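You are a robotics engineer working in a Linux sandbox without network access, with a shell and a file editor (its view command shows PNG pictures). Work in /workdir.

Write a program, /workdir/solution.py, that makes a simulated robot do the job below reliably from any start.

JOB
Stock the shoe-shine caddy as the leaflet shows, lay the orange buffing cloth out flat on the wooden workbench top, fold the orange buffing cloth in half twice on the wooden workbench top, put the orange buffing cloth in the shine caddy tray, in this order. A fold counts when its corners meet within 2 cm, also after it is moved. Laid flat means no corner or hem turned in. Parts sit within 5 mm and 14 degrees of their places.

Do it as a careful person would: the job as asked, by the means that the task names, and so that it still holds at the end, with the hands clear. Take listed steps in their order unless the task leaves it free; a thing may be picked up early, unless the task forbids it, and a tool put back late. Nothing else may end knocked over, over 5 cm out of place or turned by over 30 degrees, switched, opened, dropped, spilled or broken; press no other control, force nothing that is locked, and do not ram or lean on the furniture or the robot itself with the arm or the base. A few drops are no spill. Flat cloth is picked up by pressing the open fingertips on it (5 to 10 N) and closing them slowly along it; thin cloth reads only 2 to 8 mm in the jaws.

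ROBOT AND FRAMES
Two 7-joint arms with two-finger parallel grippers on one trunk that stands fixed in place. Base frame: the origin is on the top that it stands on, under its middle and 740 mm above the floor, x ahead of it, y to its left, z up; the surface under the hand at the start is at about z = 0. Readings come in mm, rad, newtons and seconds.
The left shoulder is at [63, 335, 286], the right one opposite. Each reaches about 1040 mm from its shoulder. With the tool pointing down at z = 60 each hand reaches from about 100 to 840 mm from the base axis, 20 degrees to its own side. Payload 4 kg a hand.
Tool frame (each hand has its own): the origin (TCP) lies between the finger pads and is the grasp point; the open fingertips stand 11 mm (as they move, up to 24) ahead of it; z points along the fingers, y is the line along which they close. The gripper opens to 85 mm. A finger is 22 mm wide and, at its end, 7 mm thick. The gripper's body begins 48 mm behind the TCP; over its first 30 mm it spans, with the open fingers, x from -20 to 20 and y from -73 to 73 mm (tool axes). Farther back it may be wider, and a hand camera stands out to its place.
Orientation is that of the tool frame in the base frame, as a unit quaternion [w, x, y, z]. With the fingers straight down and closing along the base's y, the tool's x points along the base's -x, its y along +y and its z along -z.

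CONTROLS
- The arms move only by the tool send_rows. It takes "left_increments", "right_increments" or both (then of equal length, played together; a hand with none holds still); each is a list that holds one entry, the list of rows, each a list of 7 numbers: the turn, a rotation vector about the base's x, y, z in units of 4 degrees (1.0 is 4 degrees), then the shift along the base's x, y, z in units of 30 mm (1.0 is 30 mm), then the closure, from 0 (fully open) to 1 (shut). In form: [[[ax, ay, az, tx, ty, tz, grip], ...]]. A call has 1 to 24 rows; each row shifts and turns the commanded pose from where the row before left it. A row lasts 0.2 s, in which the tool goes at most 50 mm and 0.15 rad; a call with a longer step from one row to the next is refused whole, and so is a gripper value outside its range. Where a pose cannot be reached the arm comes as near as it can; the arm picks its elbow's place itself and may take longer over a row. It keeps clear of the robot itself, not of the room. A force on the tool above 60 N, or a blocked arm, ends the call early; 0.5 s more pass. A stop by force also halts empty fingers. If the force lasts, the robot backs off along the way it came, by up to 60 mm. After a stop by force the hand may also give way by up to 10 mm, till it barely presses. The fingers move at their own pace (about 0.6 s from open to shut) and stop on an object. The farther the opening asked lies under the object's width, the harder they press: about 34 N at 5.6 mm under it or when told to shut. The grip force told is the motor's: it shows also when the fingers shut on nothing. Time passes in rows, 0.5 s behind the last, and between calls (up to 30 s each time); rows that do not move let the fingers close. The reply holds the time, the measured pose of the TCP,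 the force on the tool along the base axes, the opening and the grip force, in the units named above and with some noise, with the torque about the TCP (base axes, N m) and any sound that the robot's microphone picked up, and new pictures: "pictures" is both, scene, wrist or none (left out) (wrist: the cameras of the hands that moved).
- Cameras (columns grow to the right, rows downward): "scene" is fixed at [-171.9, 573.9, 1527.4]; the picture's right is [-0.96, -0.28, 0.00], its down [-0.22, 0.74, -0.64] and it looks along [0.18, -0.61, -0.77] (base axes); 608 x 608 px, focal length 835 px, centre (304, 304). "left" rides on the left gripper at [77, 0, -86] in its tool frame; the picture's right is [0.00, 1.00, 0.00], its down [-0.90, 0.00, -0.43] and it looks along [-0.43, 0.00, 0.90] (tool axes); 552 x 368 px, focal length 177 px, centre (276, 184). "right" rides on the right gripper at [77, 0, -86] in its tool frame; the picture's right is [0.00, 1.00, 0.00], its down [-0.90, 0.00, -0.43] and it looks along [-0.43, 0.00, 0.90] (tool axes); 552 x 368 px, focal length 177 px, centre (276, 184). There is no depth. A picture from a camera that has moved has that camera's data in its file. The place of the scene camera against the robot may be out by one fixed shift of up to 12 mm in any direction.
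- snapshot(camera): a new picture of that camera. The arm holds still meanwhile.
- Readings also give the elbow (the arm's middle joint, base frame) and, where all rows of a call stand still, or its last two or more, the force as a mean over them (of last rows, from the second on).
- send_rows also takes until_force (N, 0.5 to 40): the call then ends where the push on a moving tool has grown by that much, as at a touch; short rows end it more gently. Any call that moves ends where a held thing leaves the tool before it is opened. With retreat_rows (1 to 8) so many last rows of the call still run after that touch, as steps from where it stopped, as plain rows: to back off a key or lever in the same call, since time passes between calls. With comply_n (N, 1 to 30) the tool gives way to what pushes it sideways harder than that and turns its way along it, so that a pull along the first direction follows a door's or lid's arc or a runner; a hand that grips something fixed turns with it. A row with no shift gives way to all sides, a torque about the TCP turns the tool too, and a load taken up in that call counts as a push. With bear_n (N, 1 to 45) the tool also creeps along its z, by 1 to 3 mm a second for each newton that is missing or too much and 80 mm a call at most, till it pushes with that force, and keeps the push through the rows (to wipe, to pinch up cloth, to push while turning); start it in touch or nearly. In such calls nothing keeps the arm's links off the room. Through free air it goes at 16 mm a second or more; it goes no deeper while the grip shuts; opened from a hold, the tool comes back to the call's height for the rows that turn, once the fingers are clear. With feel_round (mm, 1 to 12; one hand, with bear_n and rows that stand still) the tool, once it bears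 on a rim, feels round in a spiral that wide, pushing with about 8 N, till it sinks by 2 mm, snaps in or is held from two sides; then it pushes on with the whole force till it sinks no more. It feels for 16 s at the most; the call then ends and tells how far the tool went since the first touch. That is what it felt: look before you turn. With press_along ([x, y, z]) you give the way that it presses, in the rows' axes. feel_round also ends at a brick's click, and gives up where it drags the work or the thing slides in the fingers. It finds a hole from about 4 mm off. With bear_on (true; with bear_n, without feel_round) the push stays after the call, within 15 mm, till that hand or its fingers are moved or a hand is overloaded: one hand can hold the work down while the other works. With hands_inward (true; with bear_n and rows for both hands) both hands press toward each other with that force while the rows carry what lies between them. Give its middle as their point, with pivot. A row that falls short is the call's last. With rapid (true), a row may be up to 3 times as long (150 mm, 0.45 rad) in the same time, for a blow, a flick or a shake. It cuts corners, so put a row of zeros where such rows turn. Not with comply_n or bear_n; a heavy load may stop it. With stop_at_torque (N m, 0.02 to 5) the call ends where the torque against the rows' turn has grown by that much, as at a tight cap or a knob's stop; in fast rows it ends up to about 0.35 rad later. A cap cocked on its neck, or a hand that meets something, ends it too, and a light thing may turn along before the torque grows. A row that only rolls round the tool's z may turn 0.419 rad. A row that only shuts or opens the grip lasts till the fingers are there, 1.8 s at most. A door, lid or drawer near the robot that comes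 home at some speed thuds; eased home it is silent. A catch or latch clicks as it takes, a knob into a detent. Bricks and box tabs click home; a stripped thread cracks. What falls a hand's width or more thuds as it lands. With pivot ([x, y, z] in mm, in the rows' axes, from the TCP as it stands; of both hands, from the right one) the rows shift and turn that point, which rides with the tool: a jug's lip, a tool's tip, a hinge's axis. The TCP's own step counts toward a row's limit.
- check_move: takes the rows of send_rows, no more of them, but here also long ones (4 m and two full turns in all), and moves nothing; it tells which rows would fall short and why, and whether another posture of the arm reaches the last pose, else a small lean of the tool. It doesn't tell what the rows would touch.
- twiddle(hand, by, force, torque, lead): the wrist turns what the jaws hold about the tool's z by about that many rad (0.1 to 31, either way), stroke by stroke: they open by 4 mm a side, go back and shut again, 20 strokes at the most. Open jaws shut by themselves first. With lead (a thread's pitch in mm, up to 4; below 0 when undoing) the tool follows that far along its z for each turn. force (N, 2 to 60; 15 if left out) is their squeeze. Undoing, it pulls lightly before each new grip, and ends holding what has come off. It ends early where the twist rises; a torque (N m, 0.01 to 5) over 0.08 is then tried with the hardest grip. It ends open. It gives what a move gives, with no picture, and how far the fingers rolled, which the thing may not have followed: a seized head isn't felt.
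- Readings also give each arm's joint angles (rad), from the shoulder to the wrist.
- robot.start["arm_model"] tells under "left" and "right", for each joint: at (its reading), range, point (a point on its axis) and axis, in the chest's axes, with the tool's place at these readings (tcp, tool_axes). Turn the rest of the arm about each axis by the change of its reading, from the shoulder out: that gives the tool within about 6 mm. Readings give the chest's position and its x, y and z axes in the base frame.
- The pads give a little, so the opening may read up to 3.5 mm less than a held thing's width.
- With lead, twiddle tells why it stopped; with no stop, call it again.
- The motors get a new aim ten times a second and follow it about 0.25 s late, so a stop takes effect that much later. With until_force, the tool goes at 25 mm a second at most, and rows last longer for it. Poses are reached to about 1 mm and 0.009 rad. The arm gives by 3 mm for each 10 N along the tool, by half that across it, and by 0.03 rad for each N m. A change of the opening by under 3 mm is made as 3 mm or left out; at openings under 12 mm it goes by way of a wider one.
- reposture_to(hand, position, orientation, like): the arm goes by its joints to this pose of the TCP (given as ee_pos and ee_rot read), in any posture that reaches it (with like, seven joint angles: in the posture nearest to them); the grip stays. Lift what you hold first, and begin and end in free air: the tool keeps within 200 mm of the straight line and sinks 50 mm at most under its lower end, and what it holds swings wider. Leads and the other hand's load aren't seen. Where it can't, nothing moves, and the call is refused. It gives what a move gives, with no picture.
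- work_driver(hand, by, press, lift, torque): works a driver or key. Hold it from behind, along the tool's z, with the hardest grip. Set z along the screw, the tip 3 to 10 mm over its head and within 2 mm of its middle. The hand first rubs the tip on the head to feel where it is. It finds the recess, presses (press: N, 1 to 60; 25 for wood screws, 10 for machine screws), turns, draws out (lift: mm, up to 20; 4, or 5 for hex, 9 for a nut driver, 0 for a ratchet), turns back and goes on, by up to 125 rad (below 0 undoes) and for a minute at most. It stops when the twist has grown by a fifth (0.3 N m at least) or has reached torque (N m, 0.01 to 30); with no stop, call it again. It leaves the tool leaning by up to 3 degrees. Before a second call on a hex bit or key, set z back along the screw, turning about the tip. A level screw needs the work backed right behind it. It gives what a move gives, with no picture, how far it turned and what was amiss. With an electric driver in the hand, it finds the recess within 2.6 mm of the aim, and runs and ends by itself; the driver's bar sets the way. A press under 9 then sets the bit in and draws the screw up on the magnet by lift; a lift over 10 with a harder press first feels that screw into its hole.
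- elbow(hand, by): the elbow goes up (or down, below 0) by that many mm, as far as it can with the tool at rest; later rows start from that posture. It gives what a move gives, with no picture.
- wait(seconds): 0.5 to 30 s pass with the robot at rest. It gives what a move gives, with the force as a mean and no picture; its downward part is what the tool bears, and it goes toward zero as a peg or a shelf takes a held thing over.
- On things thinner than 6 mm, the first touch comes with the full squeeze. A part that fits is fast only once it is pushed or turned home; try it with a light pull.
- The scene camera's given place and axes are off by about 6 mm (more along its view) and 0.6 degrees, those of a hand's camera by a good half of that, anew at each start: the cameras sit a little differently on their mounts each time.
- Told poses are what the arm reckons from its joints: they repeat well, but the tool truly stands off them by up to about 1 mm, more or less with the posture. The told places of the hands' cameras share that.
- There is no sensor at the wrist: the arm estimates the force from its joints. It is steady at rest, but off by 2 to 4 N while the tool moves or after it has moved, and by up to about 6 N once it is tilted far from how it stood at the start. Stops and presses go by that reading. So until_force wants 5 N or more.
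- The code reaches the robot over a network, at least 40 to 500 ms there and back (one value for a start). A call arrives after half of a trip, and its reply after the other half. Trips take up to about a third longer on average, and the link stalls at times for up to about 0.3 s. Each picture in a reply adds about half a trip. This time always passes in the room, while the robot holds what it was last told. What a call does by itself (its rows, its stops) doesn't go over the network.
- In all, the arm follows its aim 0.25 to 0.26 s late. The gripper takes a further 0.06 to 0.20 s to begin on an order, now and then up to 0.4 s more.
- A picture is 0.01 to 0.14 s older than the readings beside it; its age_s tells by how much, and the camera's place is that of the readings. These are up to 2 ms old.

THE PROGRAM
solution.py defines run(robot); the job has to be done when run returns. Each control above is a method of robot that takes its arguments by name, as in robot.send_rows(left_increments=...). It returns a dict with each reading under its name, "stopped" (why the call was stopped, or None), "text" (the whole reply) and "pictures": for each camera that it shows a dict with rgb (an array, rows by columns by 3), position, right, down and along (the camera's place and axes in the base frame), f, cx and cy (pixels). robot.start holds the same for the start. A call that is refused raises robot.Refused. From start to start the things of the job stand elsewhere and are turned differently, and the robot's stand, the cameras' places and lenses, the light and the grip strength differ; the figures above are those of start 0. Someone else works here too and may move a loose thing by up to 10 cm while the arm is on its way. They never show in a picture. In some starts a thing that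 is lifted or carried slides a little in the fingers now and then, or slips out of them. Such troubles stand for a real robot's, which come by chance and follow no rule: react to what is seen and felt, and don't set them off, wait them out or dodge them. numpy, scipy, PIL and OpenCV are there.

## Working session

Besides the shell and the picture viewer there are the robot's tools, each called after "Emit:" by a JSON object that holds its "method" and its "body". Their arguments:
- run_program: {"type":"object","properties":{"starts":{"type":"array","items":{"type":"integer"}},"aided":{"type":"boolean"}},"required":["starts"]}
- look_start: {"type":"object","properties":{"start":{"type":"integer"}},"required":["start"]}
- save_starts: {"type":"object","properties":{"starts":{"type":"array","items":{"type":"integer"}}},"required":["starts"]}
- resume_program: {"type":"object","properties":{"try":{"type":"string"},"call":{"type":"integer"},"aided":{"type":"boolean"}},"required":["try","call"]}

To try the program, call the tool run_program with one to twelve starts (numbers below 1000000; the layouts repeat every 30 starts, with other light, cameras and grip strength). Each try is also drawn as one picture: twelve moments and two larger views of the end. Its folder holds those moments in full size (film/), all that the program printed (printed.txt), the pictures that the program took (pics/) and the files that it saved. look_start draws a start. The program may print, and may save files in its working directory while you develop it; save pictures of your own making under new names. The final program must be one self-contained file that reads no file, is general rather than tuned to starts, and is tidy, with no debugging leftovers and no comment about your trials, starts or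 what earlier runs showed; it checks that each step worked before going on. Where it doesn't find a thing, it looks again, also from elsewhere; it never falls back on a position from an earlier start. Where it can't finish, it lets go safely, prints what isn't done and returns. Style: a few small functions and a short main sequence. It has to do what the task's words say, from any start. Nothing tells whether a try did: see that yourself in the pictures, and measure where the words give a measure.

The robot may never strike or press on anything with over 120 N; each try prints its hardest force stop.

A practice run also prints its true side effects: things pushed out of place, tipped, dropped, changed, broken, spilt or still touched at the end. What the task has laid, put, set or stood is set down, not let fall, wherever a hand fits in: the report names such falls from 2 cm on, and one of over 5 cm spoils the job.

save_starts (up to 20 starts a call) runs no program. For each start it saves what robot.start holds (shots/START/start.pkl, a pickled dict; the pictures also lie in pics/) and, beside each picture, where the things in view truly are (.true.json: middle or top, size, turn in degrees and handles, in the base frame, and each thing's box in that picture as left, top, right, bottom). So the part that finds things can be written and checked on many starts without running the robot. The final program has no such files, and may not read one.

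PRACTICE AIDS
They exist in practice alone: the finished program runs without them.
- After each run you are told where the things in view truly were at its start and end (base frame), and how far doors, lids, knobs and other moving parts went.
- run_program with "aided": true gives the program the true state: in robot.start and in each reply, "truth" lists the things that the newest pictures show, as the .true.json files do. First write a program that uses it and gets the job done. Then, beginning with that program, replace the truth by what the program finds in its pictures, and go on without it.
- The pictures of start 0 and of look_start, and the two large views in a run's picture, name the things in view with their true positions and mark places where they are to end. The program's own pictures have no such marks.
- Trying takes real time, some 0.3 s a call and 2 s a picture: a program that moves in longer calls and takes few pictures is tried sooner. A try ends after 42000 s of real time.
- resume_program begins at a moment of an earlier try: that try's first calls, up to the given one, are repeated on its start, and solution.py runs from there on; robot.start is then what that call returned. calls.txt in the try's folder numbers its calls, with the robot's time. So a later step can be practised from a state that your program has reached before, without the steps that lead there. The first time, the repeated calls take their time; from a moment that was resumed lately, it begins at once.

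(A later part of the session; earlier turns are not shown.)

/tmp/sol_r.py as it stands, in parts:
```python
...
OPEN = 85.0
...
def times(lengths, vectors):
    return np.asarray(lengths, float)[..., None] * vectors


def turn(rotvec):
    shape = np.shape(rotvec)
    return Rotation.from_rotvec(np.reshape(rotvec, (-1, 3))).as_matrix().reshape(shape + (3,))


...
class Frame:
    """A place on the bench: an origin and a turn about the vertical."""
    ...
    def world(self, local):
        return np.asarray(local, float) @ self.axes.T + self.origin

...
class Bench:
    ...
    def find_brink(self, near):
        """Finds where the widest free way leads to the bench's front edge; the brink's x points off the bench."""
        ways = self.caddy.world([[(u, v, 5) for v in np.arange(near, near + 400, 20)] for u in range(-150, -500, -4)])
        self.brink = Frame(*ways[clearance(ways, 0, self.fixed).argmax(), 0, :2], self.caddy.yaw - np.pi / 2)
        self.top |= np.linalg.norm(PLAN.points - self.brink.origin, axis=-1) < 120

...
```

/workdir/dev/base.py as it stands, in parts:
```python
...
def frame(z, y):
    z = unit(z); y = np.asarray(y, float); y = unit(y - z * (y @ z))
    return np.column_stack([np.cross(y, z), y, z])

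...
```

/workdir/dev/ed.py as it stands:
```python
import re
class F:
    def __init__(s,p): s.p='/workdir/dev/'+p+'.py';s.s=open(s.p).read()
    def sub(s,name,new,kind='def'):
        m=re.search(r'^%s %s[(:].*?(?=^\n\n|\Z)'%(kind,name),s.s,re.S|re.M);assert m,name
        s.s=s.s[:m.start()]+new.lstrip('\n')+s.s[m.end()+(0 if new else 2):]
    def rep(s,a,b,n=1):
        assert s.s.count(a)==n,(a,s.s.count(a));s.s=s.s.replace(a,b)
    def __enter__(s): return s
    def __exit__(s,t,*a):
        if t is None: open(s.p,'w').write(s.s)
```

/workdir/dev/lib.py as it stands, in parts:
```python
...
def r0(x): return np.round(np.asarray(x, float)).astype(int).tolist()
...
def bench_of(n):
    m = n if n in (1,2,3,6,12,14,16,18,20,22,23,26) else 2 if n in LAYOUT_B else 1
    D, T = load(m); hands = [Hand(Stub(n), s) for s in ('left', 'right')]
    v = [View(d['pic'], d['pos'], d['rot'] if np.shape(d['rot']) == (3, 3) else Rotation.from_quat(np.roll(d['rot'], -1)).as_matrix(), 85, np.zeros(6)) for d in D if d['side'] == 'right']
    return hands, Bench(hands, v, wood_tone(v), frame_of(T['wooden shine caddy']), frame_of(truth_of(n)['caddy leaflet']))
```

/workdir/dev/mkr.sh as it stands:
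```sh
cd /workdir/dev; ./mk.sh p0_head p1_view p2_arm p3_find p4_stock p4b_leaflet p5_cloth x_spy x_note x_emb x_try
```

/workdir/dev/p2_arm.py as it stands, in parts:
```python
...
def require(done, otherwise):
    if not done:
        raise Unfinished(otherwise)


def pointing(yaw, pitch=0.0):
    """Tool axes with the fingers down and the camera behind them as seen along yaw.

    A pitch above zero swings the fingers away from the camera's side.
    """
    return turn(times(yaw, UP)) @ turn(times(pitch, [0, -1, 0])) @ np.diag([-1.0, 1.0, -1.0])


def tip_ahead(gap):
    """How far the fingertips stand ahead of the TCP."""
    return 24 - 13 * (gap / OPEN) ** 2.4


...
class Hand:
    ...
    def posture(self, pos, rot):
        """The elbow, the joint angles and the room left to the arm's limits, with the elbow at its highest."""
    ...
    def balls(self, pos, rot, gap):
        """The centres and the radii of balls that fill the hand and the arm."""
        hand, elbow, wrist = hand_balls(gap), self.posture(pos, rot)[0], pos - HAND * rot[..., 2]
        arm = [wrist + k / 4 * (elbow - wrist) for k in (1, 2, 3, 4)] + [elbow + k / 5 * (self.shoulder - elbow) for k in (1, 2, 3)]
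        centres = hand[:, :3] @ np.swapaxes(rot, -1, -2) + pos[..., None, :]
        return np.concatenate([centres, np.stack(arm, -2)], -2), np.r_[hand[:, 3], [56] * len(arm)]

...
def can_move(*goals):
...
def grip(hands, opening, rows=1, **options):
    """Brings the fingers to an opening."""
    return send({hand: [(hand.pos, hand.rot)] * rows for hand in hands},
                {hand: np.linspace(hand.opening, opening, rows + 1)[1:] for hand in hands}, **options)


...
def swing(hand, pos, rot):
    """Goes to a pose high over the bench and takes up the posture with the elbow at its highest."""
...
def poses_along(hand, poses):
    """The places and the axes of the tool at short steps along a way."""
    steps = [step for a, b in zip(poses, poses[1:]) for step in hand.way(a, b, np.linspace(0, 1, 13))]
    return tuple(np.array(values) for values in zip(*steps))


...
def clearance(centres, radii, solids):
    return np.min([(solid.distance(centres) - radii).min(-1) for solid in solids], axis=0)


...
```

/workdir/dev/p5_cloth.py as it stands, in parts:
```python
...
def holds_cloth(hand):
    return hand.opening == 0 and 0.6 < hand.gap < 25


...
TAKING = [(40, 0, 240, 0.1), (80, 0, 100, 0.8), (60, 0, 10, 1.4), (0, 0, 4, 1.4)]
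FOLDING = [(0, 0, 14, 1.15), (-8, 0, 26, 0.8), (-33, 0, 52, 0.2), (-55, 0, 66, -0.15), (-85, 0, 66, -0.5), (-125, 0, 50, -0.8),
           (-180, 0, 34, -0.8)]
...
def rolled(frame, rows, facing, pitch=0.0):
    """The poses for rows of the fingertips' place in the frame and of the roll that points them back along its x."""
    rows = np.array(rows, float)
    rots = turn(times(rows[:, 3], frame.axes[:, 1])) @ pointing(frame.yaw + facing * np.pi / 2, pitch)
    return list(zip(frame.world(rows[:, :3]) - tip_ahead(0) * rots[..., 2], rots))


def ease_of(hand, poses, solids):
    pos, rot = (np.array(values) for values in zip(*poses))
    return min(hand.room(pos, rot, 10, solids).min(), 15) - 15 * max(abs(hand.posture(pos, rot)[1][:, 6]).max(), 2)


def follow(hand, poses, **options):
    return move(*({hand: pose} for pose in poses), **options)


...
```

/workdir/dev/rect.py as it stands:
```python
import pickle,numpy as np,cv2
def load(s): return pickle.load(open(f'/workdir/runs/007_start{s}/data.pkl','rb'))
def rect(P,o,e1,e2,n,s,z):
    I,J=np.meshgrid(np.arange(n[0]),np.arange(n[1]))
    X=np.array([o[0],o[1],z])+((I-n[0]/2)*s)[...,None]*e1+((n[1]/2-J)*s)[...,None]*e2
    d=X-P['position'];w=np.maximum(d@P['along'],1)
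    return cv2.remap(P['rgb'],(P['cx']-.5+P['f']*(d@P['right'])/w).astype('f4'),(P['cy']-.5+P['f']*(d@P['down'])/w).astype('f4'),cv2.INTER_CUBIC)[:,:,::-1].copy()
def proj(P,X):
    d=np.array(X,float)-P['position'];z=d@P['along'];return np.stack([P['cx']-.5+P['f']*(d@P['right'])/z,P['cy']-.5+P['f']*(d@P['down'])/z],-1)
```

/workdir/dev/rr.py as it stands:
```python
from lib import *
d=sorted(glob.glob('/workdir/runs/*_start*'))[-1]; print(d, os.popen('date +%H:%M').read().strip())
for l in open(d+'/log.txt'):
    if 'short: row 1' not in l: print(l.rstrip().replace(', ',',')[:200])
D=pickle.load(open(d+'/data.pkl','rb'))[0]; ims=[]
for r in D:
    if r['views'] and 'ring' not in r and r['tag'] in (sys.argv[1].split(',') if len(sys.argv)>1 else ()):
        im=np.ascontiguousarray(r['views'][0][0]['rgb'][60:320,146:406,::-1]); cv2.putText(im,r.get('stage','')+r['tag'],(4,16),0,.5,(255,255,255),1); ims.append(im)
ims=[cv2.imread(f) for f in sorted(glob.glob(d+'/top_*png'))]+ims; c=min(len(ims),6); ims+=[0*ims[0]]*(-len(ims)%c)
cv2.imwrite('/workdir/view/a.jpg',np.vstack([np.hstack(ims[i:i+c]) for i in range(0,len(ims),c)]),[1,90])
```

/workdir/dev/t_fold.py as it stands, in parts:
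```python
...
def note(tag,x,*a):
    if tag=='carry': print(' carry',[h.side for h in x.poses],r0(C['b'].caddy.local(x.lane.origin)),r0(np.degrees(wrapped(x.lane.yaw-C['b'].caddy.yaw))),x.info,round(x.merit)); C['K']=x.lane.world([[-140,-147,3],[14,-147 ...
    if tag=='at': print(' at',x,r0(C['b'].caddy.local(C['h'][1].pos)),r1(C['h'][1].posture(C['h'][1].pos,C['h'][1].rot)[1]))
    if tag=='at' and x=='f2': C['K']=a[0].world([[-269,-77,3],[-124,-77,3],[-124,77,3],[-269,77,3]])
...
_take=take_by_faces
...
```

```bash
cd /workdir; python3 dev/rr.py at; cat dev/p4_stock.py dev/p4b_leaflet.py
```

```text
/workdir/runs/055_start9 12:10
brink [-370.0,-205.5,0.0] [1.0]
1 f1 t762 share 0.49 sides [155,296,156,291] blunt [1,2,3,5] rag 3 | open 0.51 top 17 [[-370,135,6],[-518,-118,9],[-527,-116,1],[-379,142,1]] spread [12,12]
2 slid t787 share 0.49 sides [154,295,158,290] blunt [1,2,4,4] rag 3 | open 0.51 top 16 [[-199,-61,6],[-491,-80,9],[-494,-71,1],[-199,-50,1]] spread [12,12]
3 slid t821 share 0.47 sides [156,290,156,275] blunt [3,8,4,4] rag 8 | open 0.5 top 16 [[25,-84,-2],[-267,-83,9],[-269,-75,1],[20,-73,-14]] spread [11,17]
  ! refused reposture_to it found no way there; nothing moved
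  ! 820.6 right hand would fall short: row 2 (row 2: the arm would meet the robot's body; short by 33.0 mm and 0.297 rad; no clear posture reaches the last pose from here; it does
                  ~~~~~~~~~~^^^^^^^^^^^^^^^^^^^^^^^^^^^
  File "solution.py",line 1647,in fold_again
    require(take_by_faces(right,way) and follow(right,way[len(TAKING):],step=20,angle=0.06),'the second fold did not come off')
    ~~~~~~~^^^^^^^^^^^^^^^^^^^^^^^^^^^^^^^^^^^^^^^^^^^^^^^^^^^^^^^^^^^^^^^^^^^^^^^^^^^^^^^^^^^^^^^^^^^^^^^^^^^^^^^^^^^^^^^^^^^^^^^^^
  File "solution.py",line 211,in require
    raise Unfinished(otherwise)
<run_path>.Unfinished: the second fold did not come off



# ---------------------------------------------------------------- stocking the caddy

SLAB = Solid([0, 0, -500], [3000, 3000, 500])
SHY = 2.5  # a part is planned to stand so far over what it is set on
SPINS = np.radians(np.arange(0, 360, 10))


def survey(hands):
    """Looks the bench over, finds what stands on it and calibrates the right hand's camera."""
    hand, solids, views = hands[1], robot_solids(hands), []
    move({hand: hand.eased(at_height(hand.pos, 400), hand.rot, solids)[:2] for hand in hands})
    stand_by(hands[0])
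    for x, y, yaw in ((300, -620, 1.6), (300, -250, 3.1), (230, -100, 3.1), (480, -420, 2.4), (150, -700, 2.2), (330, 0, 3.8)):
        views.append(look_from(hand, np.array([x, y, 430.0]), yaw, solids, high=True))
        wood = wood_tone(views)
        caddy = len(views) > 2 and find_caddy(views, wood)
        leaflet = caddy and find_leaflet(views, wood, caddy.yaw)
        if leaflet:
            break
    else:
        raise Unfinished('the caddy and the leaflet are not both to be seen')
    solids = Bench(hands, views, wood, caddy, leaflet).solids
    near = [look_from(hand, caddy.world(place), caddy.yaw + turned, solids, high=turned > 4)
            for place, turned in (((30, -70, 190), 4.5), ((60, -110, 160), 3.1), ((20, -130, 180), 1.8), ((170, -20, 260), 3.1))]
    hand.mount, caddy, quality = calibrate(near, caddy)
    if quality < 0.3:
        raise Unfinished('the wells of the caddy are not to be made out')
    for view in views:
        view.remount(hand.mount)
    return Bench(hands, views, wood, caddy, find_leaflet(views, wood, caddy.yaw) or leaflet)


def note_parts(bench, views, near=None):
    """Brings the places of the loose parts up to date from these views. Returns the parts that are seen."""
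    placed, found = [part for part in bench.parts if seated(part, bench.caddy)], []
    for kind in KINDS:
        if kind not in [part.kind for part in placed]:
            found += filter(None, [find_part(kind, views, bench, placed + found, near)])
    note('close' if near is not None else 'parts', found, views)
    bench.furnish(bench.leaflet, found + [part for part in bench.parts if part.kind not in [new.kind for new in found]])
    return found


def find_parts(hand, bench):
    """Looks over the bench round the caddy till the places of all parts are known."""
    for place in ((190, 0), (60, 20), (330, 60), (200, 200), (-180, 120)):
        if len(bench.parts) < len(KINDS):
            note_parts(bench, [look_from(hand, bench.caddy.world([*np.add(place, (u, v)), 320]), bench.caddy.yaw + np.pi - v / 300,
                                         bench.solids, high=v > 0) for u, v in ((0, 70), (-70, -15), (0, -100))])


def locate(hand, bench, kind):
    """The part as it is seen from two sides close by, and the two views."""
    for turns in ((1.2, -1.2), (0.9, -0.6), (1.6, -1.5)):
        find_parts(hand, bench)
        middle = (bench.part(kind) or Part(kind, bench.caddy.world(kind.well), UP)).at(kind.mark[0])
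        views = [look_from(hand, at_height(middle, 165), bearing(hand.shoulder - middle) + turned, bench.solids, turned > 0)
                 for turned in turns]
        bench.furnish(bench.leaflet, bench.others(kind))
        note_parts(bench, views, middle)
        if bench.part(kind):
            return bench.part(kind), views
    raise Unfinished(f'the {kind.name} is not to be seen')


def seated(part, caddy):
    off = part.foot - caddy.world(part.kind.well)
    return np.hypot(*off[:2]) < 3.5 and abs(off[2]) < 5 and part.axis[2] > np.cos(0.17)


def grasp_on(part, spin, pitch, depth):
    """The pose that holds a part so far in from the fingertips, pitched against its axis and spun about it."""
    rot = part.axes @ pointing(spin, pitch)
    return part.at(part.kind.grip) - (tip_ahead(part.kind.width) - depth) * rot[..., 2], rot


def best_spins(hand, pos, rot, gaps, back, solids, least):
    """The indices and the merits of the best of these poses, which have to leave room also so far back."""
    room = np.min([hand.room(pos + share * back, rot, gap, solids) for gap in gaps for share in (0, 0.2, 1)], axis=0)
    merit = 30 * np.log(np.clip(room, 0.1, 4 * least) / least) + np.minimum(hand.posture(pos, rot)[2], 25) - 30 * arccos(-rot[:, 2, 2])
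    return [(k, merit[k]) for k in np.argsort(-merit) if room[k] > least][:8]


def transfers_for(hand, part, goal, solids, opening):
    """The ways to take a part to its goal, best first, as (grasp, pose over the goal)."""
    kind, found = part.kind, []
    pitches = np.radians(range(-30, 31, 6) if kind.flat else range(-90, 91, 15))
    for pitch, depth in product(pitches, (7, 4.5, 2) if kind.flat else (16, 10, 5)):
        take, give = (grasp_on(place, SPINS, pitch, depth) for place in (part, goal))
        takes = best_spins(hand, *take, (kind.width, opening), -70 * take[1][..., 2], solids, 2.5)
        gives = best_spins(hand, *give, (kind.width + 5,), 60 * UP, solids, 1.0) if takes else []
        twists = [hand.posture(*poses)[1][:, 6] for poses in (take, give)]
        found += [(a + b + 3 * min(depth, 12) - 15 * abs(pitch) - 8 * abs(twists[0][i] - twists[1][j]),
                   (SPINS[i], pitch, depth), (give[0][j], give[1][j])) for (i, a), (j, b) in product(takes, gives)]
    return [transfer[1:] for transfer in sorted(found, key=lambda transfer: -transfer[0])]


def carry_way(hand, part, take, give, solids):
    """The lowest way on which the hand and the part in it clear everything, or None."""
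    held = (part.at(np.linspace(12, part.kind.length - 12, 3)) - take[0]) @ take[1]
    for up in (45, 75, 110, 150, 200):
        way = [(at_height(pos, max(take[0][2], give[0][2]) + up), rot) for pos, rot in (take, give)]
        pos, rot = poses_along(hand, way)
        if min(hand.room(pos, rot, part.kind.width, solids).min(),
               clearance(held @ rot.transpose(0, 2, 1) + pos[:, None], part.kind.width / 2, solids).min()) > 8:
            return way + [(give[0] + 32 * UP, give[1])]
    return None


def reach_for(hand, part, goals, solids):
    """Takes the open hand before the part, so that the arm can bring it to one of the goals. Returns the plan."""
    for goal, opening in product(goals, part.kind.width + np.array([28, 10])):
        tried = 0
        for grasp, give in transfers_for(hand, part, goal, solids, opening)[:60]:
            take = grasp_on(part, *grasp)
            way = tried < 4 and carry_way(hand, part, take, give, solids)
            if way:
                tried, hand.opening = tried + 1, opening
                if (travel(hand, (take[0] - 70 * take[1][:, 2], take[1]), solids + [part.solid()], high=tried > 1)
                        and can_move(*[{hand: pose} for pose in [take] + way + [give]])):
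                    note('plan', grasp, take, give, way)
                    return grasp, way, goal
    return None


def pick_up(hand, bench, part, views, grasp):
    """Looks once more and takes the part. Returns it as it sits in the tool's frame, or None."""
    view, spread = hand.look(), [2, 2, 3, 0.08, 0.08, 0.08]
    alone, quality = fit_part(part, [view], bench.caddy, spread, (6, 4, 3, 2))
    seen = fit_part(part, views + [view], bench.caddy, spread, (5, 4, 3, 2, 2))[0]
    note('near', [alone, seen], [view], quality)
    if quality < 0.35:
        return None
    rot = turn(np.cross(part.axis, seen.axis)) @ hand.rot
    pos = seen.at(seen.kind.grip) - (tip_ahead(seen.kind.width) - grasp[2]) * rot[:, 2]
    if move({hand: (pos - 45 * rot[:, 2], rot)}, step=20) and move({hand: (pos, rot)}, step=5, until_force=10):
        grip([hand], 0)
        if abs(hand.gap - part.kind.width + 2) < 5:
            held = seen.placed(-hand.rot.T @ hand.pos, hand.rot.T)
            return Part(held.kind, held.foot * [1, 0, 1], held.axis * [1, 0, 1])
    return None


def seat(hand, bench, held, goal):
    """Sees how the part sits in the fingers, and lowers it to its goal, feeling for the well if it meets the rim."""
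    view, expected = hand.look(), held.placed(hand.pos, hand.rot)
    fits = [fit_part(Part(held.kind, expected.foot - slid * UP, expected.axis), [view], bench.caddy,
                     [3, 0.3, 3, 0.01, 0.08, 0.01], (9, 6, 4, 3, 2, 2), hand.rot) for slid in (0, 5, 10)]
    part, quality = max(fits, key=lambda fit: fit[1])
    note('held', [expected, part], [view], quality)
    part = part if quality > max(0.3, 0.15 + fit_part(expected, [view], bench.caddy, [1e-3] * 6, (2, 2, 2))[1]) else expected
    righted = turn(np.cross(part.axis, goal.axis))
    pos, rot = goal.foot - SHY * UP + righted @ (hand.pos - part.foot), righted @ hand.rot
    if not move({hand: (pos + 18 * UP, rot)}, step=10):
        return
    move({hand: (pos - UP, rot)}, step=2, until_force=6)
    note('down', hand.pos - pos)
    if hand.pos[2] > pos[2] + 6 and hand.gap > 10:
        grip([hand], 0, rows=2, bear_n=7, feel_round=4, press_along=[0, 0, -1])
        note('felt', hand.pos - pos)


def lay_bys(hand, bench, goal, solids):
    """Free places behind the caddy where a part can be put down and from which it can be taken to its goal."""
    kind, places = goal.kind, []
    for (u, z), v in product(((172, 12), (300, 0)), (-100, 0, 100)):
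        for axis in [UP] if kind.flat else heading(bench.caddy.yaw + np.radians([120, 180, 240])):
            middle = bench.caddy.world([u, v, z + SHY + min(kind.width, kind.length) / 2])
            place = Part(kind, middle - kind.length / 2 * axis, axis)
            if all(part.solid().distance(middle) > 65 for part in bench.parts):
                places.append((len(transfers_for(hand, place, goal, solids, kind.width + 28)), place))
    return [place for count, place in sorted(places, key=lambda place: -place[0])[:4] if count]


def stock(hand, bench, kind):
    """Puts a part in its well, by way of another place if need be, and goes on till it is seen to sit there."""
    well = Part(kind, bench.caddy.world(kind.well) + SHY * UP, UP)
    for _ in range(8):
        part, views = locate(hand, bench, kind)
        if seated(part, bench.caddy):
            return
        others = bench.others(kind)
        solids = [SLAB] + bench.standing + [other.solid() for other in others]
        plan = reach_for(hand, part, [well], solids) or reach_for(hand, part, lay_bys(hand, bench, well, solids), solids)
        if not plan:
            raise Unfinished(f'the hand cannot get at the {kind.name}')
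        grasp, way, goal = plan
        held = pick_up(hand, bench, part, views, grasp)
        if held and move(*[{hand: pose} for pose in way], step=25):
            seat(hand, bench, held, goal)
            bench.furnish(bench.leaflet, others + [goal])
        grip([hand], max(hand.opening, kind.width + 5), rows=3)
        shift([hand], 70 * UP, step=12)
    raise Unfinished(f'the {kind.name} does not sit in its well')


# ---------------------------------------------------------------- making room

def look_for_leaflet(hands, bench, guess):
    """Brings the leaflet's place up to date."""
    stand_by(hands[0])
    views = []
    for u in (-120, 60, -330, 200):
        views.append(look_from(hands[1], guess.world([u, -150, 400]), guess.yaw - np.pi / 2, bench.fixed, high=True))
        leaflet = find_leaflet(views, bench.wood, bench.caddy.yaw)
        if leaflet:
            note('leaflet', leaflet, guess, views)
            return bench.furnish(leaflet, bench.parts)
    raise Unfinished('the leaflet is not to be seen')


def slides_of(hands, start, goal, solids):
    """The ways to set a hand's fingertips on an end of the leaflet's foot and slide it, the farthest first.

    Each is the hand, the leaflet's places on the way and the hand's poses there.
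    """
    angle = wrapped(goal.yaw - start.yaw)
    angle *= abs(angle) > 0.25 or np.linalg.norm(goal.origin - start.origin) > 100  # a short slide hardly turns it
    states = np.linspace([*start.origin[:2], start.yaw], [*goal.origin[:2], start.yaw + angle], 21)
    places, found = [Frame(*state) for state in states], []
    for (hand, idle), (end, yaw), pitch in product((hands, hands[::-1]), ((-1, 0), (1, np.pi)), (0.4, 0.6)):
        rot = pointing(yaw, pitch)
        pos = [end * 195, 40, 2 + 11 * np.sin(pitch)] - tip_ahead(64) * rot[:, 2]
        poses = [(place.world(pos), place.axes @ rot) for place in places]
        rooms = list(takewhile(lambda room: room > 6, (hand.room(*pose, 64, solids + [idle.at_rest(), plate_of(place)])
                                                       for place, pose in zip(places, poses))))
        if len(rooms) > 2:
            found.append((len(rooms) + min(min(rooms), 15) / 15 - 2 * pitch, hand, places[:len(rooms)], poses[:len(rooms)]))
    return [slide[1:] for slide in sorted(found, key=lambda slide: -slide[0])]


def slide_leaflet(hands, bench, goal, within):
    """Slides the leaflet by its foot to the goal, in as many goes as that takes."""
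    place = bench.leaflet
    for _ in range(6):
        look_for_leaflet(hands, bench, place)
        if np.linalg.norm(bench.leaflet.origin - goal.origin) < within and abs(wrapped(bench.leaflet.yaw - goal.yaw)) < 0.3:
            return
        for hand, places, poses in slides_of(hands, bench.leaflet, goal, bench.fixed):
            (pos, rot), hand.opening = poses[0], 64
            stand_by(hands[hand is hands[0]])
            if travel(hand, (pos + rot @ [12, 0, -100], rot), bench.solids, high=True) and can_move({hand: poses[0]}, {hand: poses[-1]}):
                break
        else:
            break
        if move({hand: (pos + 4 * UP, rot)}, step=12) and grip([hand], 64, rows=5, bear_n=13, press_along=[0, 0, -1]):
            place, (end, turned) = places[-1], poses[-1]
            move({hand: (at_height(end, hand.pos[2]), turned)}, step=18)
        grip([hand], 70)
        for way in (12 * UP, hand.rot @ [6, 0, -50], hand.rot @ [6, 0, -50]):
            shift([hand], way, step=14)
        rise([hand], bench.fixed + [plate_of(place)])
    raise Unfinished('the leaflet cannot be slid to its place')
```

View /workdir/view/a.jpg

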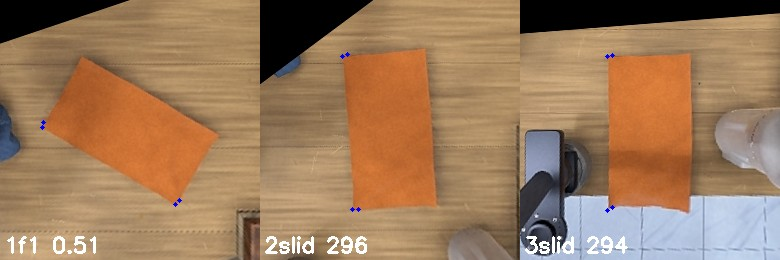

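```bash
cd /workdir/dev; python3 - <<'EOF'
from ed import F
with F('p5_cloth') as f:
    f.rep("TAKING = [(40, 0, 240, 0.1), (80, 0, 100, 0.8),", "TAKING = [(110, 0, 230, 0.55), (90, 0, 100, 1.0),")
    f.sub('take_by_faces', '''
def take_by_faces(hand, ways, solids):
    """Grips the cloth that overhangs the bench, on the easiest of these ways that the arm can follow, and goes that way."""
    hand.opening = OPEN
    for way in sorted(ways, key=lambda way: -ease_of(hand, way, solids))[:5]:
        if swing(hand, *way[0]) and can_move(*({hand: pose} for pose in way[1:])):
            held = follow(hand, way[1:len(TAKING)], step=20) and grip([hand], 0, 6) and holds_cloth(hand)
            note('at', 'grip', CTX['bench'].brink)
            return held and follow(hand, way[len(TAKING):], step=20, angle=0.06) and holds_cloth(hand)
    return False
''')
    f.rep('''    way = max((rolled(frame, rows, facing, side * pitch) for pitch in np.arange(0, 0.4, 0.04) for facing, side in product((1, -1), repeat=2)),
              key=lambda poses: ease_of(right, poses, bench.solids))
    require(take_by_faces(right, way) and follow(right, way[len(TAKING):], step=20, angle=0.06), 'the second fold did not come off')
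''', '''    ways = [rolled(frame, rows, facing, side * pitch) for pitch in np.arange(0, 0.4, 0.03) for facing, side in product((1, -1), repeat=2)]
    require(take_by_faces(right, ways, bench.solids), 'the second fold did not come off')
''')
    f.rep('''    require(take_by_faces(right, up), 'the folded cloth could not be gripped')
    note('at', 'grip', bench.brink)
    require(follow(right, up[len(TAKING):], step=20)
''', '''    require(take_by_faces(right, [up], bench.solids)
''')
with F('t_fold') as f:
    f.rep("def take_by_faces(h,way): print", "def take_by_faces(h,ways,s): way=max(ways,key=lambda w:ease_of(h,w,s)); print"); f.rep("_take(h,way)","_take(h,ways,s)"); f.rep("C={}","C=CTX={}"); f.rep("C.update(b=b,","C.update(bench=b,b=b,")
EOF
python3 t_fold.py 1 | grep -A1 take; bash mkr.sh
```

```text
 take [44, 44, 30, 56, 42, 10, 19, 7, 22, 40, 41, 42] [[-0.2, -1.0, -0.0], [-1.0, 0.2, -0.2]]
 at grip [-376, -230, 8] [2.7, 1.4, 0.0, 1.5, 0.1, 1.7, -1.3]
--
 take [46, 43, 38, 61, 51, 40, 32, 14] [[-0.0, -1.0, -0.0], [-1.0, 0.0, -0.2]]
 at grip [-372, -231, 8] [2.8, 1.4, 0.0, 1.5, 0.2, 1.6, -1.3]
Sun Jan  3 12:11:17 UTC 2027
```

Emit:
{"method": "resume_program", "body": {"try": "045_start9", "call": 321, "aided": true}}

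```text
start 9: the program ran to its end; ended at 1005 s after 101 calls; force stops 0; side effects: none; picture: runs/056_start9/film.png
truly, at the start (base frame, mm): black polish tin middle [36.0, -776.0, 21.0], turned 72.0 degrees; tan polish tin middle [112.0, -725.0, 24.0], turned 175.0 degrees; leather cream bottle middle [215.0, -791.0, 36.0], turned -152.0 degrees; polish dauber middle [221.0, -690.0, 55.0], turned -12.0 degrees; orange buffing cloth middle [212.0, -175.0, 21.0], its own corners [[167.0, -143.0, 1.0], [114.0, -197.0, 26.0], [273.0, -159.0, 8.0], [276.0, -106.0, 2.0]], 23% lying open; wooden workbench top top [340.0, -340.0, 0.0], turned -90.0 degrees; shine caddy tray top [181.0, -535.0, 18.0], turned -90.0 degrees; blue work t-shirt middle [482.0, 143.0, 44.0], its own corners (two of the hem, then the upper outer ends) [[388.0, 135.0, 4.0], [492.0, 161.0, 2.0], [401.0, 14.0, 12.0], [413.0, 202.0, 1.0]], the middle of its top edge [592.0, 111.0, 4.0], 12% lying open; shining board middle [145.0, -590.0, 6.0], turned -90.0 degrees; wooden shine caddy middle [145.0, -535.0, 28.0], turned -90.0 degrees; caddy leaflet middle [494.0, -399.0, 133.0], turned -85.0 degrees
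truly, at the end (base frame, mm): black polish tin middle [34.0, -461.0, 30.0], turned 173.0 degrees; tan polish tin middle [34.0, -524.0, 30.0], turned 157.0 degrees; leather cream bottle middle [34.0, -580.0, 54.0], turned -170.0 degrees; polish dauber middle [34.0, -622.0, 61.0], turned -69.0 degrees; orange buffing cloth middle [189.0, -533.0, 22.0], its own corners [[258.0, -455.0, 25.0], [261.0, -457.0, 25.0], [262.0, -462.0, 19.0], [253.0, -465.0, 31.0]], 26% lying open; wooden workbench top top [340.0, -340.0, 0.0], turned -90.0 degrees; shine caddy tray top [181.0, -535.0, 18.0], turned -90.0 degrees; wooden shine caddy middle [145.0, -535.0, 28.0], turned -90.0 degrees; shining board middle [145.0, -590.0, 6.0], turned -90.0 degrees; blue work t-shirt middle [482.0, 143.0, 44.0], its own corners (two of the hem, then the upper outer ends) [[388.0, 135.0, 4.0], [492.0, 161.0, 2.0], [401.0, 14.0, 12.0], [413.0, 202.0, 1.0]], the middle of its top edge [592.0, 111.0, 4.0], 12% lying open
```

```bash
cd /workdir; python3 dev/rr.py at; sed -n '/^class Kind/,$p' dev/p3_find.py
```

```text
/workdir/runs/056_start9 12:19
brink [-370.0,-205.5,0.0] [1.0]
1 f1 t762 share 0.49 sides [154,295,157,292] blunt [1,2,4,3] rag 2 | open 0.51 top 17 [[-370,135,6],[-518,-118,9],[-527,-116,1],[-379,142,1]] spread [12,12]
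2 slid t787 share 0.49 sides [154,295,157,290] blunt [1,3,4,3] rag 3 | open 0.5 top 16 [[-199,-59,6],[-491,-79,9],[-494,-70,1],[-199,-47,1]] spread [12,13]
3 slid t821 share 0.47 sides [288,155,273,156] blunt [9,4,4,3] rag 7 | open 0.5 top 17 [[26,-84,-3],[-266,-83,9],[-269,-74,1],[20,-73,-15]] spread [12,17]
  ! 826.6 right hand would fall short: row 6,7,8,9,10,11 (row 6: the arm would meet the robot's body; short by 9.0 mm and 0.105 rad; another posture of the arm reaches the las
  ! 827.7 right hand would fall short: row 6,7,8,9,10,11 (row 6: the arm would meet the robot's body; short by 8.0 mm and 0.105 rad; another posture of the arm reaches the las
  ! 828.7 right hand would fall short: row 6,7,8,9,10,11 (row 6: the arm would meet the robot's body; short by 6.0 mm and 0.07 rad; another posture of the arm reaches the last
  ! 837.5 right hand would fall short: row 6,7,8,9,10,11,12,13 (row 6: joint 4 at its end (1 is at the shoulder); short by 19.0 mm and 0.244 rad; another posture of the arm
  at grip [5,-4,5] [[26,-83,2],[-266,-83,9],[-269,-74,1],[24,-70,-7]] 295 2.5
  at f2 [-251,-3,14] [[-271,-83,9],[-269,-82,7],[-269,-74,1],[-269,-72,23]] 22 2.5
4 f2 t880 share 0.25 sides [157,150,157,144] blunt [4,5,5,2] rag 3 | open 0.26 top 24 [[-271,-84,8],[-269,-82,6],[-270,-74,1],[-270,-73,14]] spread 13
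5 slid t922 share 0.25 sides [145,157,150,157] blunt [2,4,4,6] rag 4 | open 0.26 top 24 [[-87,2,7],[-89,1,6],[-95,-4,1],[-96,-4,13]] spread 12
  ! 943.9 stopped in row 3 (left hand): the held thing left the tool; the commanded pose is now the measured one
6 slid t957 share 0.25 sides [144,157,151,154] blunt [2,4,4,6] rag 3 | open 0.26 top 23 [[31,0,5],[29,-1,3],[23,-7,-2],[23,-6,12]] spread 14
  at grip [4,-1,4] [[31,0,9],[28,-1,8],[22,-7,6],[23,-7,9]] 12 4.0
  at hang [-270,-40,245] [[-260,-35,270],[-260,-42,267],[-262,-48,263],[-264,-43,263]] 15 4.0
  at laid [-1,1,47] [[19,4,65],[17,-2,62],[14,-8,59],[13,-2,61]] 14 4.0
7 f3 t1005 share 0.23 sides [154,143,149,139] blunt [3,5,2,3] rag 3 | open 0.26 top 34 [[31,2,25],[32,-2,25],[29,-6,19],[20,-2,31]] spread 15
class Kind:
    """A part that is round about its axis.

    Its profile and the rings that show on it are (height, radius) pairs; so is its mark, a patch of these colours.
    A flat part is known by the light ring printed on its lid, a long one by its outline.
    """

    def __init__(self, name, well, profile, rings, mark, colours, grip):
        self.name, self.well, self.rings, self.mark, self.colours, self.grip = name, well, rings, mark, colours, grip
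        self.heights, self.radii = np.array(profile, float).T
        self.length, self.width = self.heights[-1], 2 * self.radii.max()
        self.flat = self.length < self.width

    def radius(self, height):
        return np.interp(height, self.heights, self.radii, -1, -1)


TIN = [(0, 27), (24, 27)], [(24, 21.6)], (24, 25)
KINDS = [
    Kind('black tin', WELLS[0], *TIN, ('black', 'grey'), 17),
    Kind('tan tin', WELLS[1], *TIN, ('orange',), 17),
    Kind('bottle', WELLS[2], [(0, 18), (46, 18), (55, 12), (71, 12)], [(0, 18), (56, 12), (71, 12)], (65, 13), ('red',), 36),
    Kind('dauber', WELLS[3], [(0, 10), (38, 8.3), (55, 9.5), (62, 14), (69, 14), (70, 12.5), (86, 13.5)], [(0, 10), (70, 13), (86, 13.3)],
         (80, 13), ('black',), 65),
]


class Part:
    """A part where it is: the middle of its foot, and its axis."""

    def __init__(self, kind, foot, axis):
        self.kind, self.foot, self.axis = kind, np.array(foot, float), unit(axis)
        across = unit(np.cross(UP if abs(self.axis[2]) < 0.8 else [0, 1, 0], self.axis))
        self.axes = np.array([across, np.cross(self.axis, across), self.axis]).T

    def at(self, height):
        return self.foot + times(height, self.axis)

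    def placed(self, pos, rot):
        return Part(self.kind, pos + rot @ self.foot, rot @ self.axis)

    def solid(self):
        return Solid(self.at(self.kind.length / 2), [self.kind.width / 2, 0, self.kind.length / 2], self.axes)

    def hides(self, points, eye):
        steps = points[:, None] + np.array([1.5, 3, 6, 10, 15, 22, 30, 40, 55, 70])[:, None] * unit(eye - points)[:, None]
        x, y, height = np.moveaxis((steps - self.foot) @ self.axes, -1, 0)
        return (np.hypot(x, y) < self.kind.radius(height) - 0.3).any(1)

    def edges(self, eye):
        """The rings and the two sides that make up the part's outline as seen from the eye."""
        kind, (x, y, _) = self.kind, (eye - self.foot) @ self.axes
        edges = [circle(UP * height, radius, 3 * int(radius)) for height, radius in kind.rings]
        heights = np.arange(2, kind.length - 1, 2.5)
        for side in () if kind.flat else (-1, 1):
            out = heading(np.arctan2(y, x) + side * arccos(kind.radius(heights) / np.hypot(x, y)))
            below, above = (times(kind.radius(heights + step), out) + times(heights + step, UP) for step in (-0.5, 0.5))
            edges.append(np.stack([(below + above) / 2, unit(above - below)], 1))
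        return placed(np.concatenate(edges), self.axes, self.foot)


def in_caddy(caddy, points):
    return (abs(caddy.local(points)[..., :2]) < [112, 146]).all(-1)


def fit_part(part, views, caddy, spread, reaches, axes=np.eye(3)):
    """Shifts and turns a part, by about the spread along and about the axes, till it fits the views."""
    def moved(x, points, ways):
        rot = turn(axes @ x[3:])
        return (points - middle) @ rot.T + middle + axes @ x[:3], ways @ rot.T

    def outline(x):
        return [view.drawn(np.stack(moved(x, edges[:, 0], edges[:, 1]), 1), shown) for view, edges, shown in models]

    for some in (reaches[:-2], reaches[-2:]):
        middle, models = part.at(part.kind.length / 2), []
        for view in views:
            edges = part.edges(view.eye)
            sunk = in_caddy(caddy, edges[:, 0]) & (edges[:, 0, 2] < BLOCK_TOP + 1)
            models.append((view, edges, ~part.hides(edges[:, 0], view.eye) & ~sunk))
        x, quality = fit_edges(outline, np.zeros(6), spread, [view.lines if part.kind.flat else view.edges for view in views], some)
        part = Part(part.kind, *moved(x, part.foot, part.axis))
    return part, quality


def marks_of(kind, views, bench, near):
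    """The likeliest places of a part's mark: a round patch of its colour at the same place in all views.

    The wells, whose floors are coloured too, are searched only from near by.
    """
    middle, reach = (np.mean([view.pos for view in views], axis=0), 390) if near is None else (near, 150)
    plan, (height, radius) = Plan(3.0, np.subtract(middle, reach), (2 * reach, 2 * reach)), kind.mark
    images = [coloured(view, bench.wood, *kind.colours) for view in views]
    for view, image in zip(views, images):
        if ((bench.leaflet.world(LEAFLET) - view.eye) @ view.axes[2]).min() > 0:
            cv2.fillConvexPoly(image, view.project(bench.leaflet.world(LEAFLET)).round().astype(np.int32), 0)
    distance = np.hypot(*np.mgrid[-16:17, -16:17]) * plan.cell
    disc, ring = distance < radius, abs(distance - radius - 10) < 5
    kernel = (disc / disc.sum() - ring / ring.sum()).astype(np.float32)
    inside, levels = in_caddy(bench.caddy, plan.points), np.arange(18, height + 32, 6)
    open_to = (PLAN.at(bench.top, plan.points) > 0.5) & ~(inside & (bench.caddy.local(plan.points)[..., 1] < -65) & (near is None))
    scores = np.array([cv2.filter2D(pooled(views, images, plan.points + UP * (z - 3), 2), -1, kernel)
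                       * open_to * ~(inside & (z < 36)) for z in levels])
    peaks = np.argwhere((scores == ndimage.maximum_filter(scores, (7, 9, 9))) & (scores > 0.15))
    peaks = sorted(peaks, key=lambda peak: -scores[tuple(peak)])[:5]
    return [(at_height(plan.points[row, column], levels[level]), scores[level, row, column]) for level, row, column in peaks]


def find_part(kind, views, bench, others, near=None):
    """Tries each likely mark with the part standing and lying, and keeps what fits best in outline and colour."""
    height, found = kind.mark[0], []
    for mark, score in marks_of(kind, views, bench, near):
        if any(other.solid().distance(mark) < 6 for other in others):
            continue
        around = heading(np.arange(16) * np.pi / 8)
        axes = [UP, *(unit(UP + 0.35 * around[::3]) if kind.flat else around if mark[2] < 55 else [])]
        rough = [fit_part(Part(kind, mark - height * axis, axis), views, bench.caddy, [3, 3, 5, 0.1, 0.1, 0.1], (4, 4, 3, 2))
                 for axis in axes]
        for part, _ in sorted(rough, key=lambda fit: -fit[1])[:3]:
            part, quality = fit_part(part, views, bench.caddy, [4, 4, 5, 0.25, 0.25, 0.25], (4, 3, 2, 2, 1.5))
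            if part.at([0, kind.length])[:, 2].min() > -6:
                found.append((quality * score ** 0.5, part))
    merit, part = max(found, key=lambda fit: fit[0], default=(0, None))
    return part if merit > (0.22 if near is None else 0.38) else None
```

View /workdir/view/a.jpg

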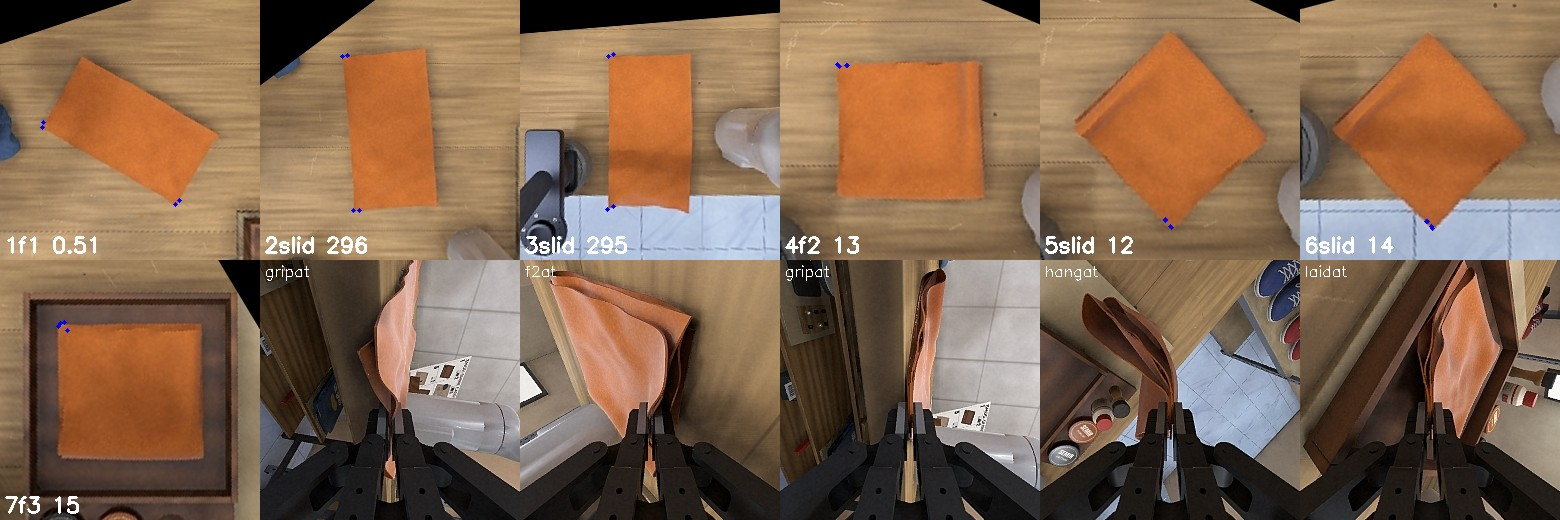

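```bash
cd /workdir/dev; cp p5_cloth.py old_p5j.py; grep -B3 -A3 "held thing left" ../runs/056_start9/moves.txt | cut -c1-140; grep "take_by" ../runs/056_start9/moves.txt | head -14 | cut -c1-130; python3 - <<'EOF'
from lib import *
def rolled2(frame, rows, facing, pitch):
    rows = np.array(rows, float)
    rots = turn(times(rows[:, 3], frame.axes[:, 1])) @ pointing(frame.yaw + facing * np.pi / 2+0*rows[:,4], pitch*rows[:,4])
    return list(zip(frame.world(rows[:, :3]) - tip_ahead(0) * rots[..., 2], rots))
hands,b=bench_of(1); b.find_brink(-205); h=hands[1]
old=[(*r,1) for r in FOLDING]
new=[(0,0,14,1.15,.5),(-10,0,30,.8,.5),(-45,0,66,.2,.5),(-70,0,84,-.05,1),(-98,0,84,-.3,1),(-135,0,58,-.7,.5),(-185,0,35,-.8,.5)]
for y in (-6,0,6):
  S=Frame(*b.brink.world([4,y,0])[:2],b.brink.yaw)
  for nm,rows in (('old',old),('new',new)):
    out=[]
    for p in (.12,.15,.18,.21,.24):
        pos,rot=poses_along(h,rolled2(S,rows,1,p)); out.append((p,r0(h.posture(pos,rot)[2].min()),r0(clearance(*h.balls(pos,rot,5),b.solids[:5]).min())))
    print(y,nm,out)
EOF
```

```text
75 940.4 slide<bring_to_brink send {'bear_n': 6}  l[94.4, -157.9, 20.7] F[0, 2, 8] g70.9 q[1.5, 0.7, -0.0, 1.9, -0.0, 0.3, 0.1]
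76 941.7 slide<bring_to_brink send {'bear_n': 6}  l[57.6, -159.7, 20.8] F[4, 1, 6] g70.5 q[1.6, 0.7, 0.0, 1.9, -0.0, 0.3, 0.0]
77 942.9 slide<bring_to_brink send {'bear_n': 6}  l[15.6, -159.5, 20.9] F[2, 1, 6] g70.5 q[1.7, 0.7, 0.0, 1.9, -0.0, 0.3, -0.1]
#   ! 943.9 stopped in row 3 (left hand): the held thing left the tool; the commanded pose is now the measured one
78 943.9 slide<bring_to_brink send  STOP l[14.6, -158.1, 43.2] F[2, 0, 0] g69.9 q[1.7, 0.7, 0.0, 1.9, -0.0, 0.4, -0.1]
79 946.0 rise<bring_to_brink send   l[14.3, -157.9, 310.6] F[0, 0, 0] g69.9 q[1.7, 0.3, 0.0, 1.5, 0.0, 1.1, -0.1]
80 949.9 swing<stand_by repo   l[336.8, 170.1, 429.8] F[0, -1, 1] g69.9 q[0.7, 0.0, 0.1, 1.5, -0.0, 1.7, 1.0]
33 826.6 swing<take_by_faces repo   r[-186.0, -150.9, 248.9] F[0, 0, -2] g70.5 q[2.5, 0.6, -0.1, 1.5, 0.0, 1.7, -1.1]
34 826.6 can_move<take_by_faces chec  
35 827.7 swing<take_by_faces repo   r[-186.1, -151.2, 249.0] F[0, 2, 0] g70.5 q[2.5, 0.5, -0.1, 1.5, 0.0, 1.7, -1.1]
36 827.7 can_move<take_by_faces chec  
37 828.7 swing<take_by_faces repo   r[-186.1, -151.8, 249.0] F[0, 0, -2] g70.5 q[2.5, 0.5, -0.0, 1.5, 0.0, 1.7, -1.1]
38 828.7 can_move<take_by_faces chec  
39 837.5 swing<take_by_faces repo   r[-185.3, -168.6, 248.5] F[2, 0, 2] g70.5 q[3.0, 0.4, -0.1, 1.9, 0.5, 1.5, 1.6]
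40 837.5 can_move<take_by_faces chec  
41 846.2 swing<take_by_faces repo   r[-185.8, -152.6, 249.2] F[1, 1, -1] g70.5 q[2.5, 0.5, -0.0, 1.6, 0.0, 1.7, -1.1]
42 846.2 can_move<take_by_faces chec  
43 850.4 follow<take_by_faces send   r[-87.1, -152.8, 8.7] F[2, 1, -1] g85.1 q[2.7, 1.4, 0.1, 1.4, 0.2, 1.7, -1.3]
44 853.5 take_by_faces<fold_again send   r[-87.2, -152.9, 8.7] F[1, 1, -1] g2.5 q[2.7, 1.4, 0.1, 1.4, 0.2, 1.7, -1.3]
46 859.8 follow<take_by_faces send   r[-24.9, -154.0, 80.1] F[0, -2, -2] g2.5 q[2.0, 0.4, 0.1, 2.4, -0.1, 0.7, -0.3]
47 865.2 follow<take_by_faces send   r[207.6, -154.3, 30.4] F[-1, -2, -3] g2.5 q[0.7, 0.9, 0.1, 1.9, -0.2, 1.2, 1.3]
-6 old [(0.12, -8, 4), (0.15, 1, 0), (0.18, 9, -4), (0.21, 17, -8), (0.24, 26, -11)]
-6 new [(0.12, 3, 13), (0.15, 11, 11), (0.18, 18, 9), (0.21, 26, 7), (0.24, 31, 5)]
0 old [(0.12, -13, 9), (0.15, -5, 5), (0.18, 3, 2), (0.21, 12, -2), (0.24, 20, -5)]
0 new [(0.12, -2, 19), (0.15, 5, 17), (0.18, 13, 14), (0.21, 21, 12), (0.24, 26, 10)]
6 old [(0.12, -19, 15), (0.15, -10, 11), (0.18, -2, 8), (0.21, 6, 4), (0.24, 14, 1)]
6 new [(0.12, -8, 24), (0.15, 0, 22), (0.18, 8, 20), (0.21, 16, 18), (0.24, 21, 16)]
```

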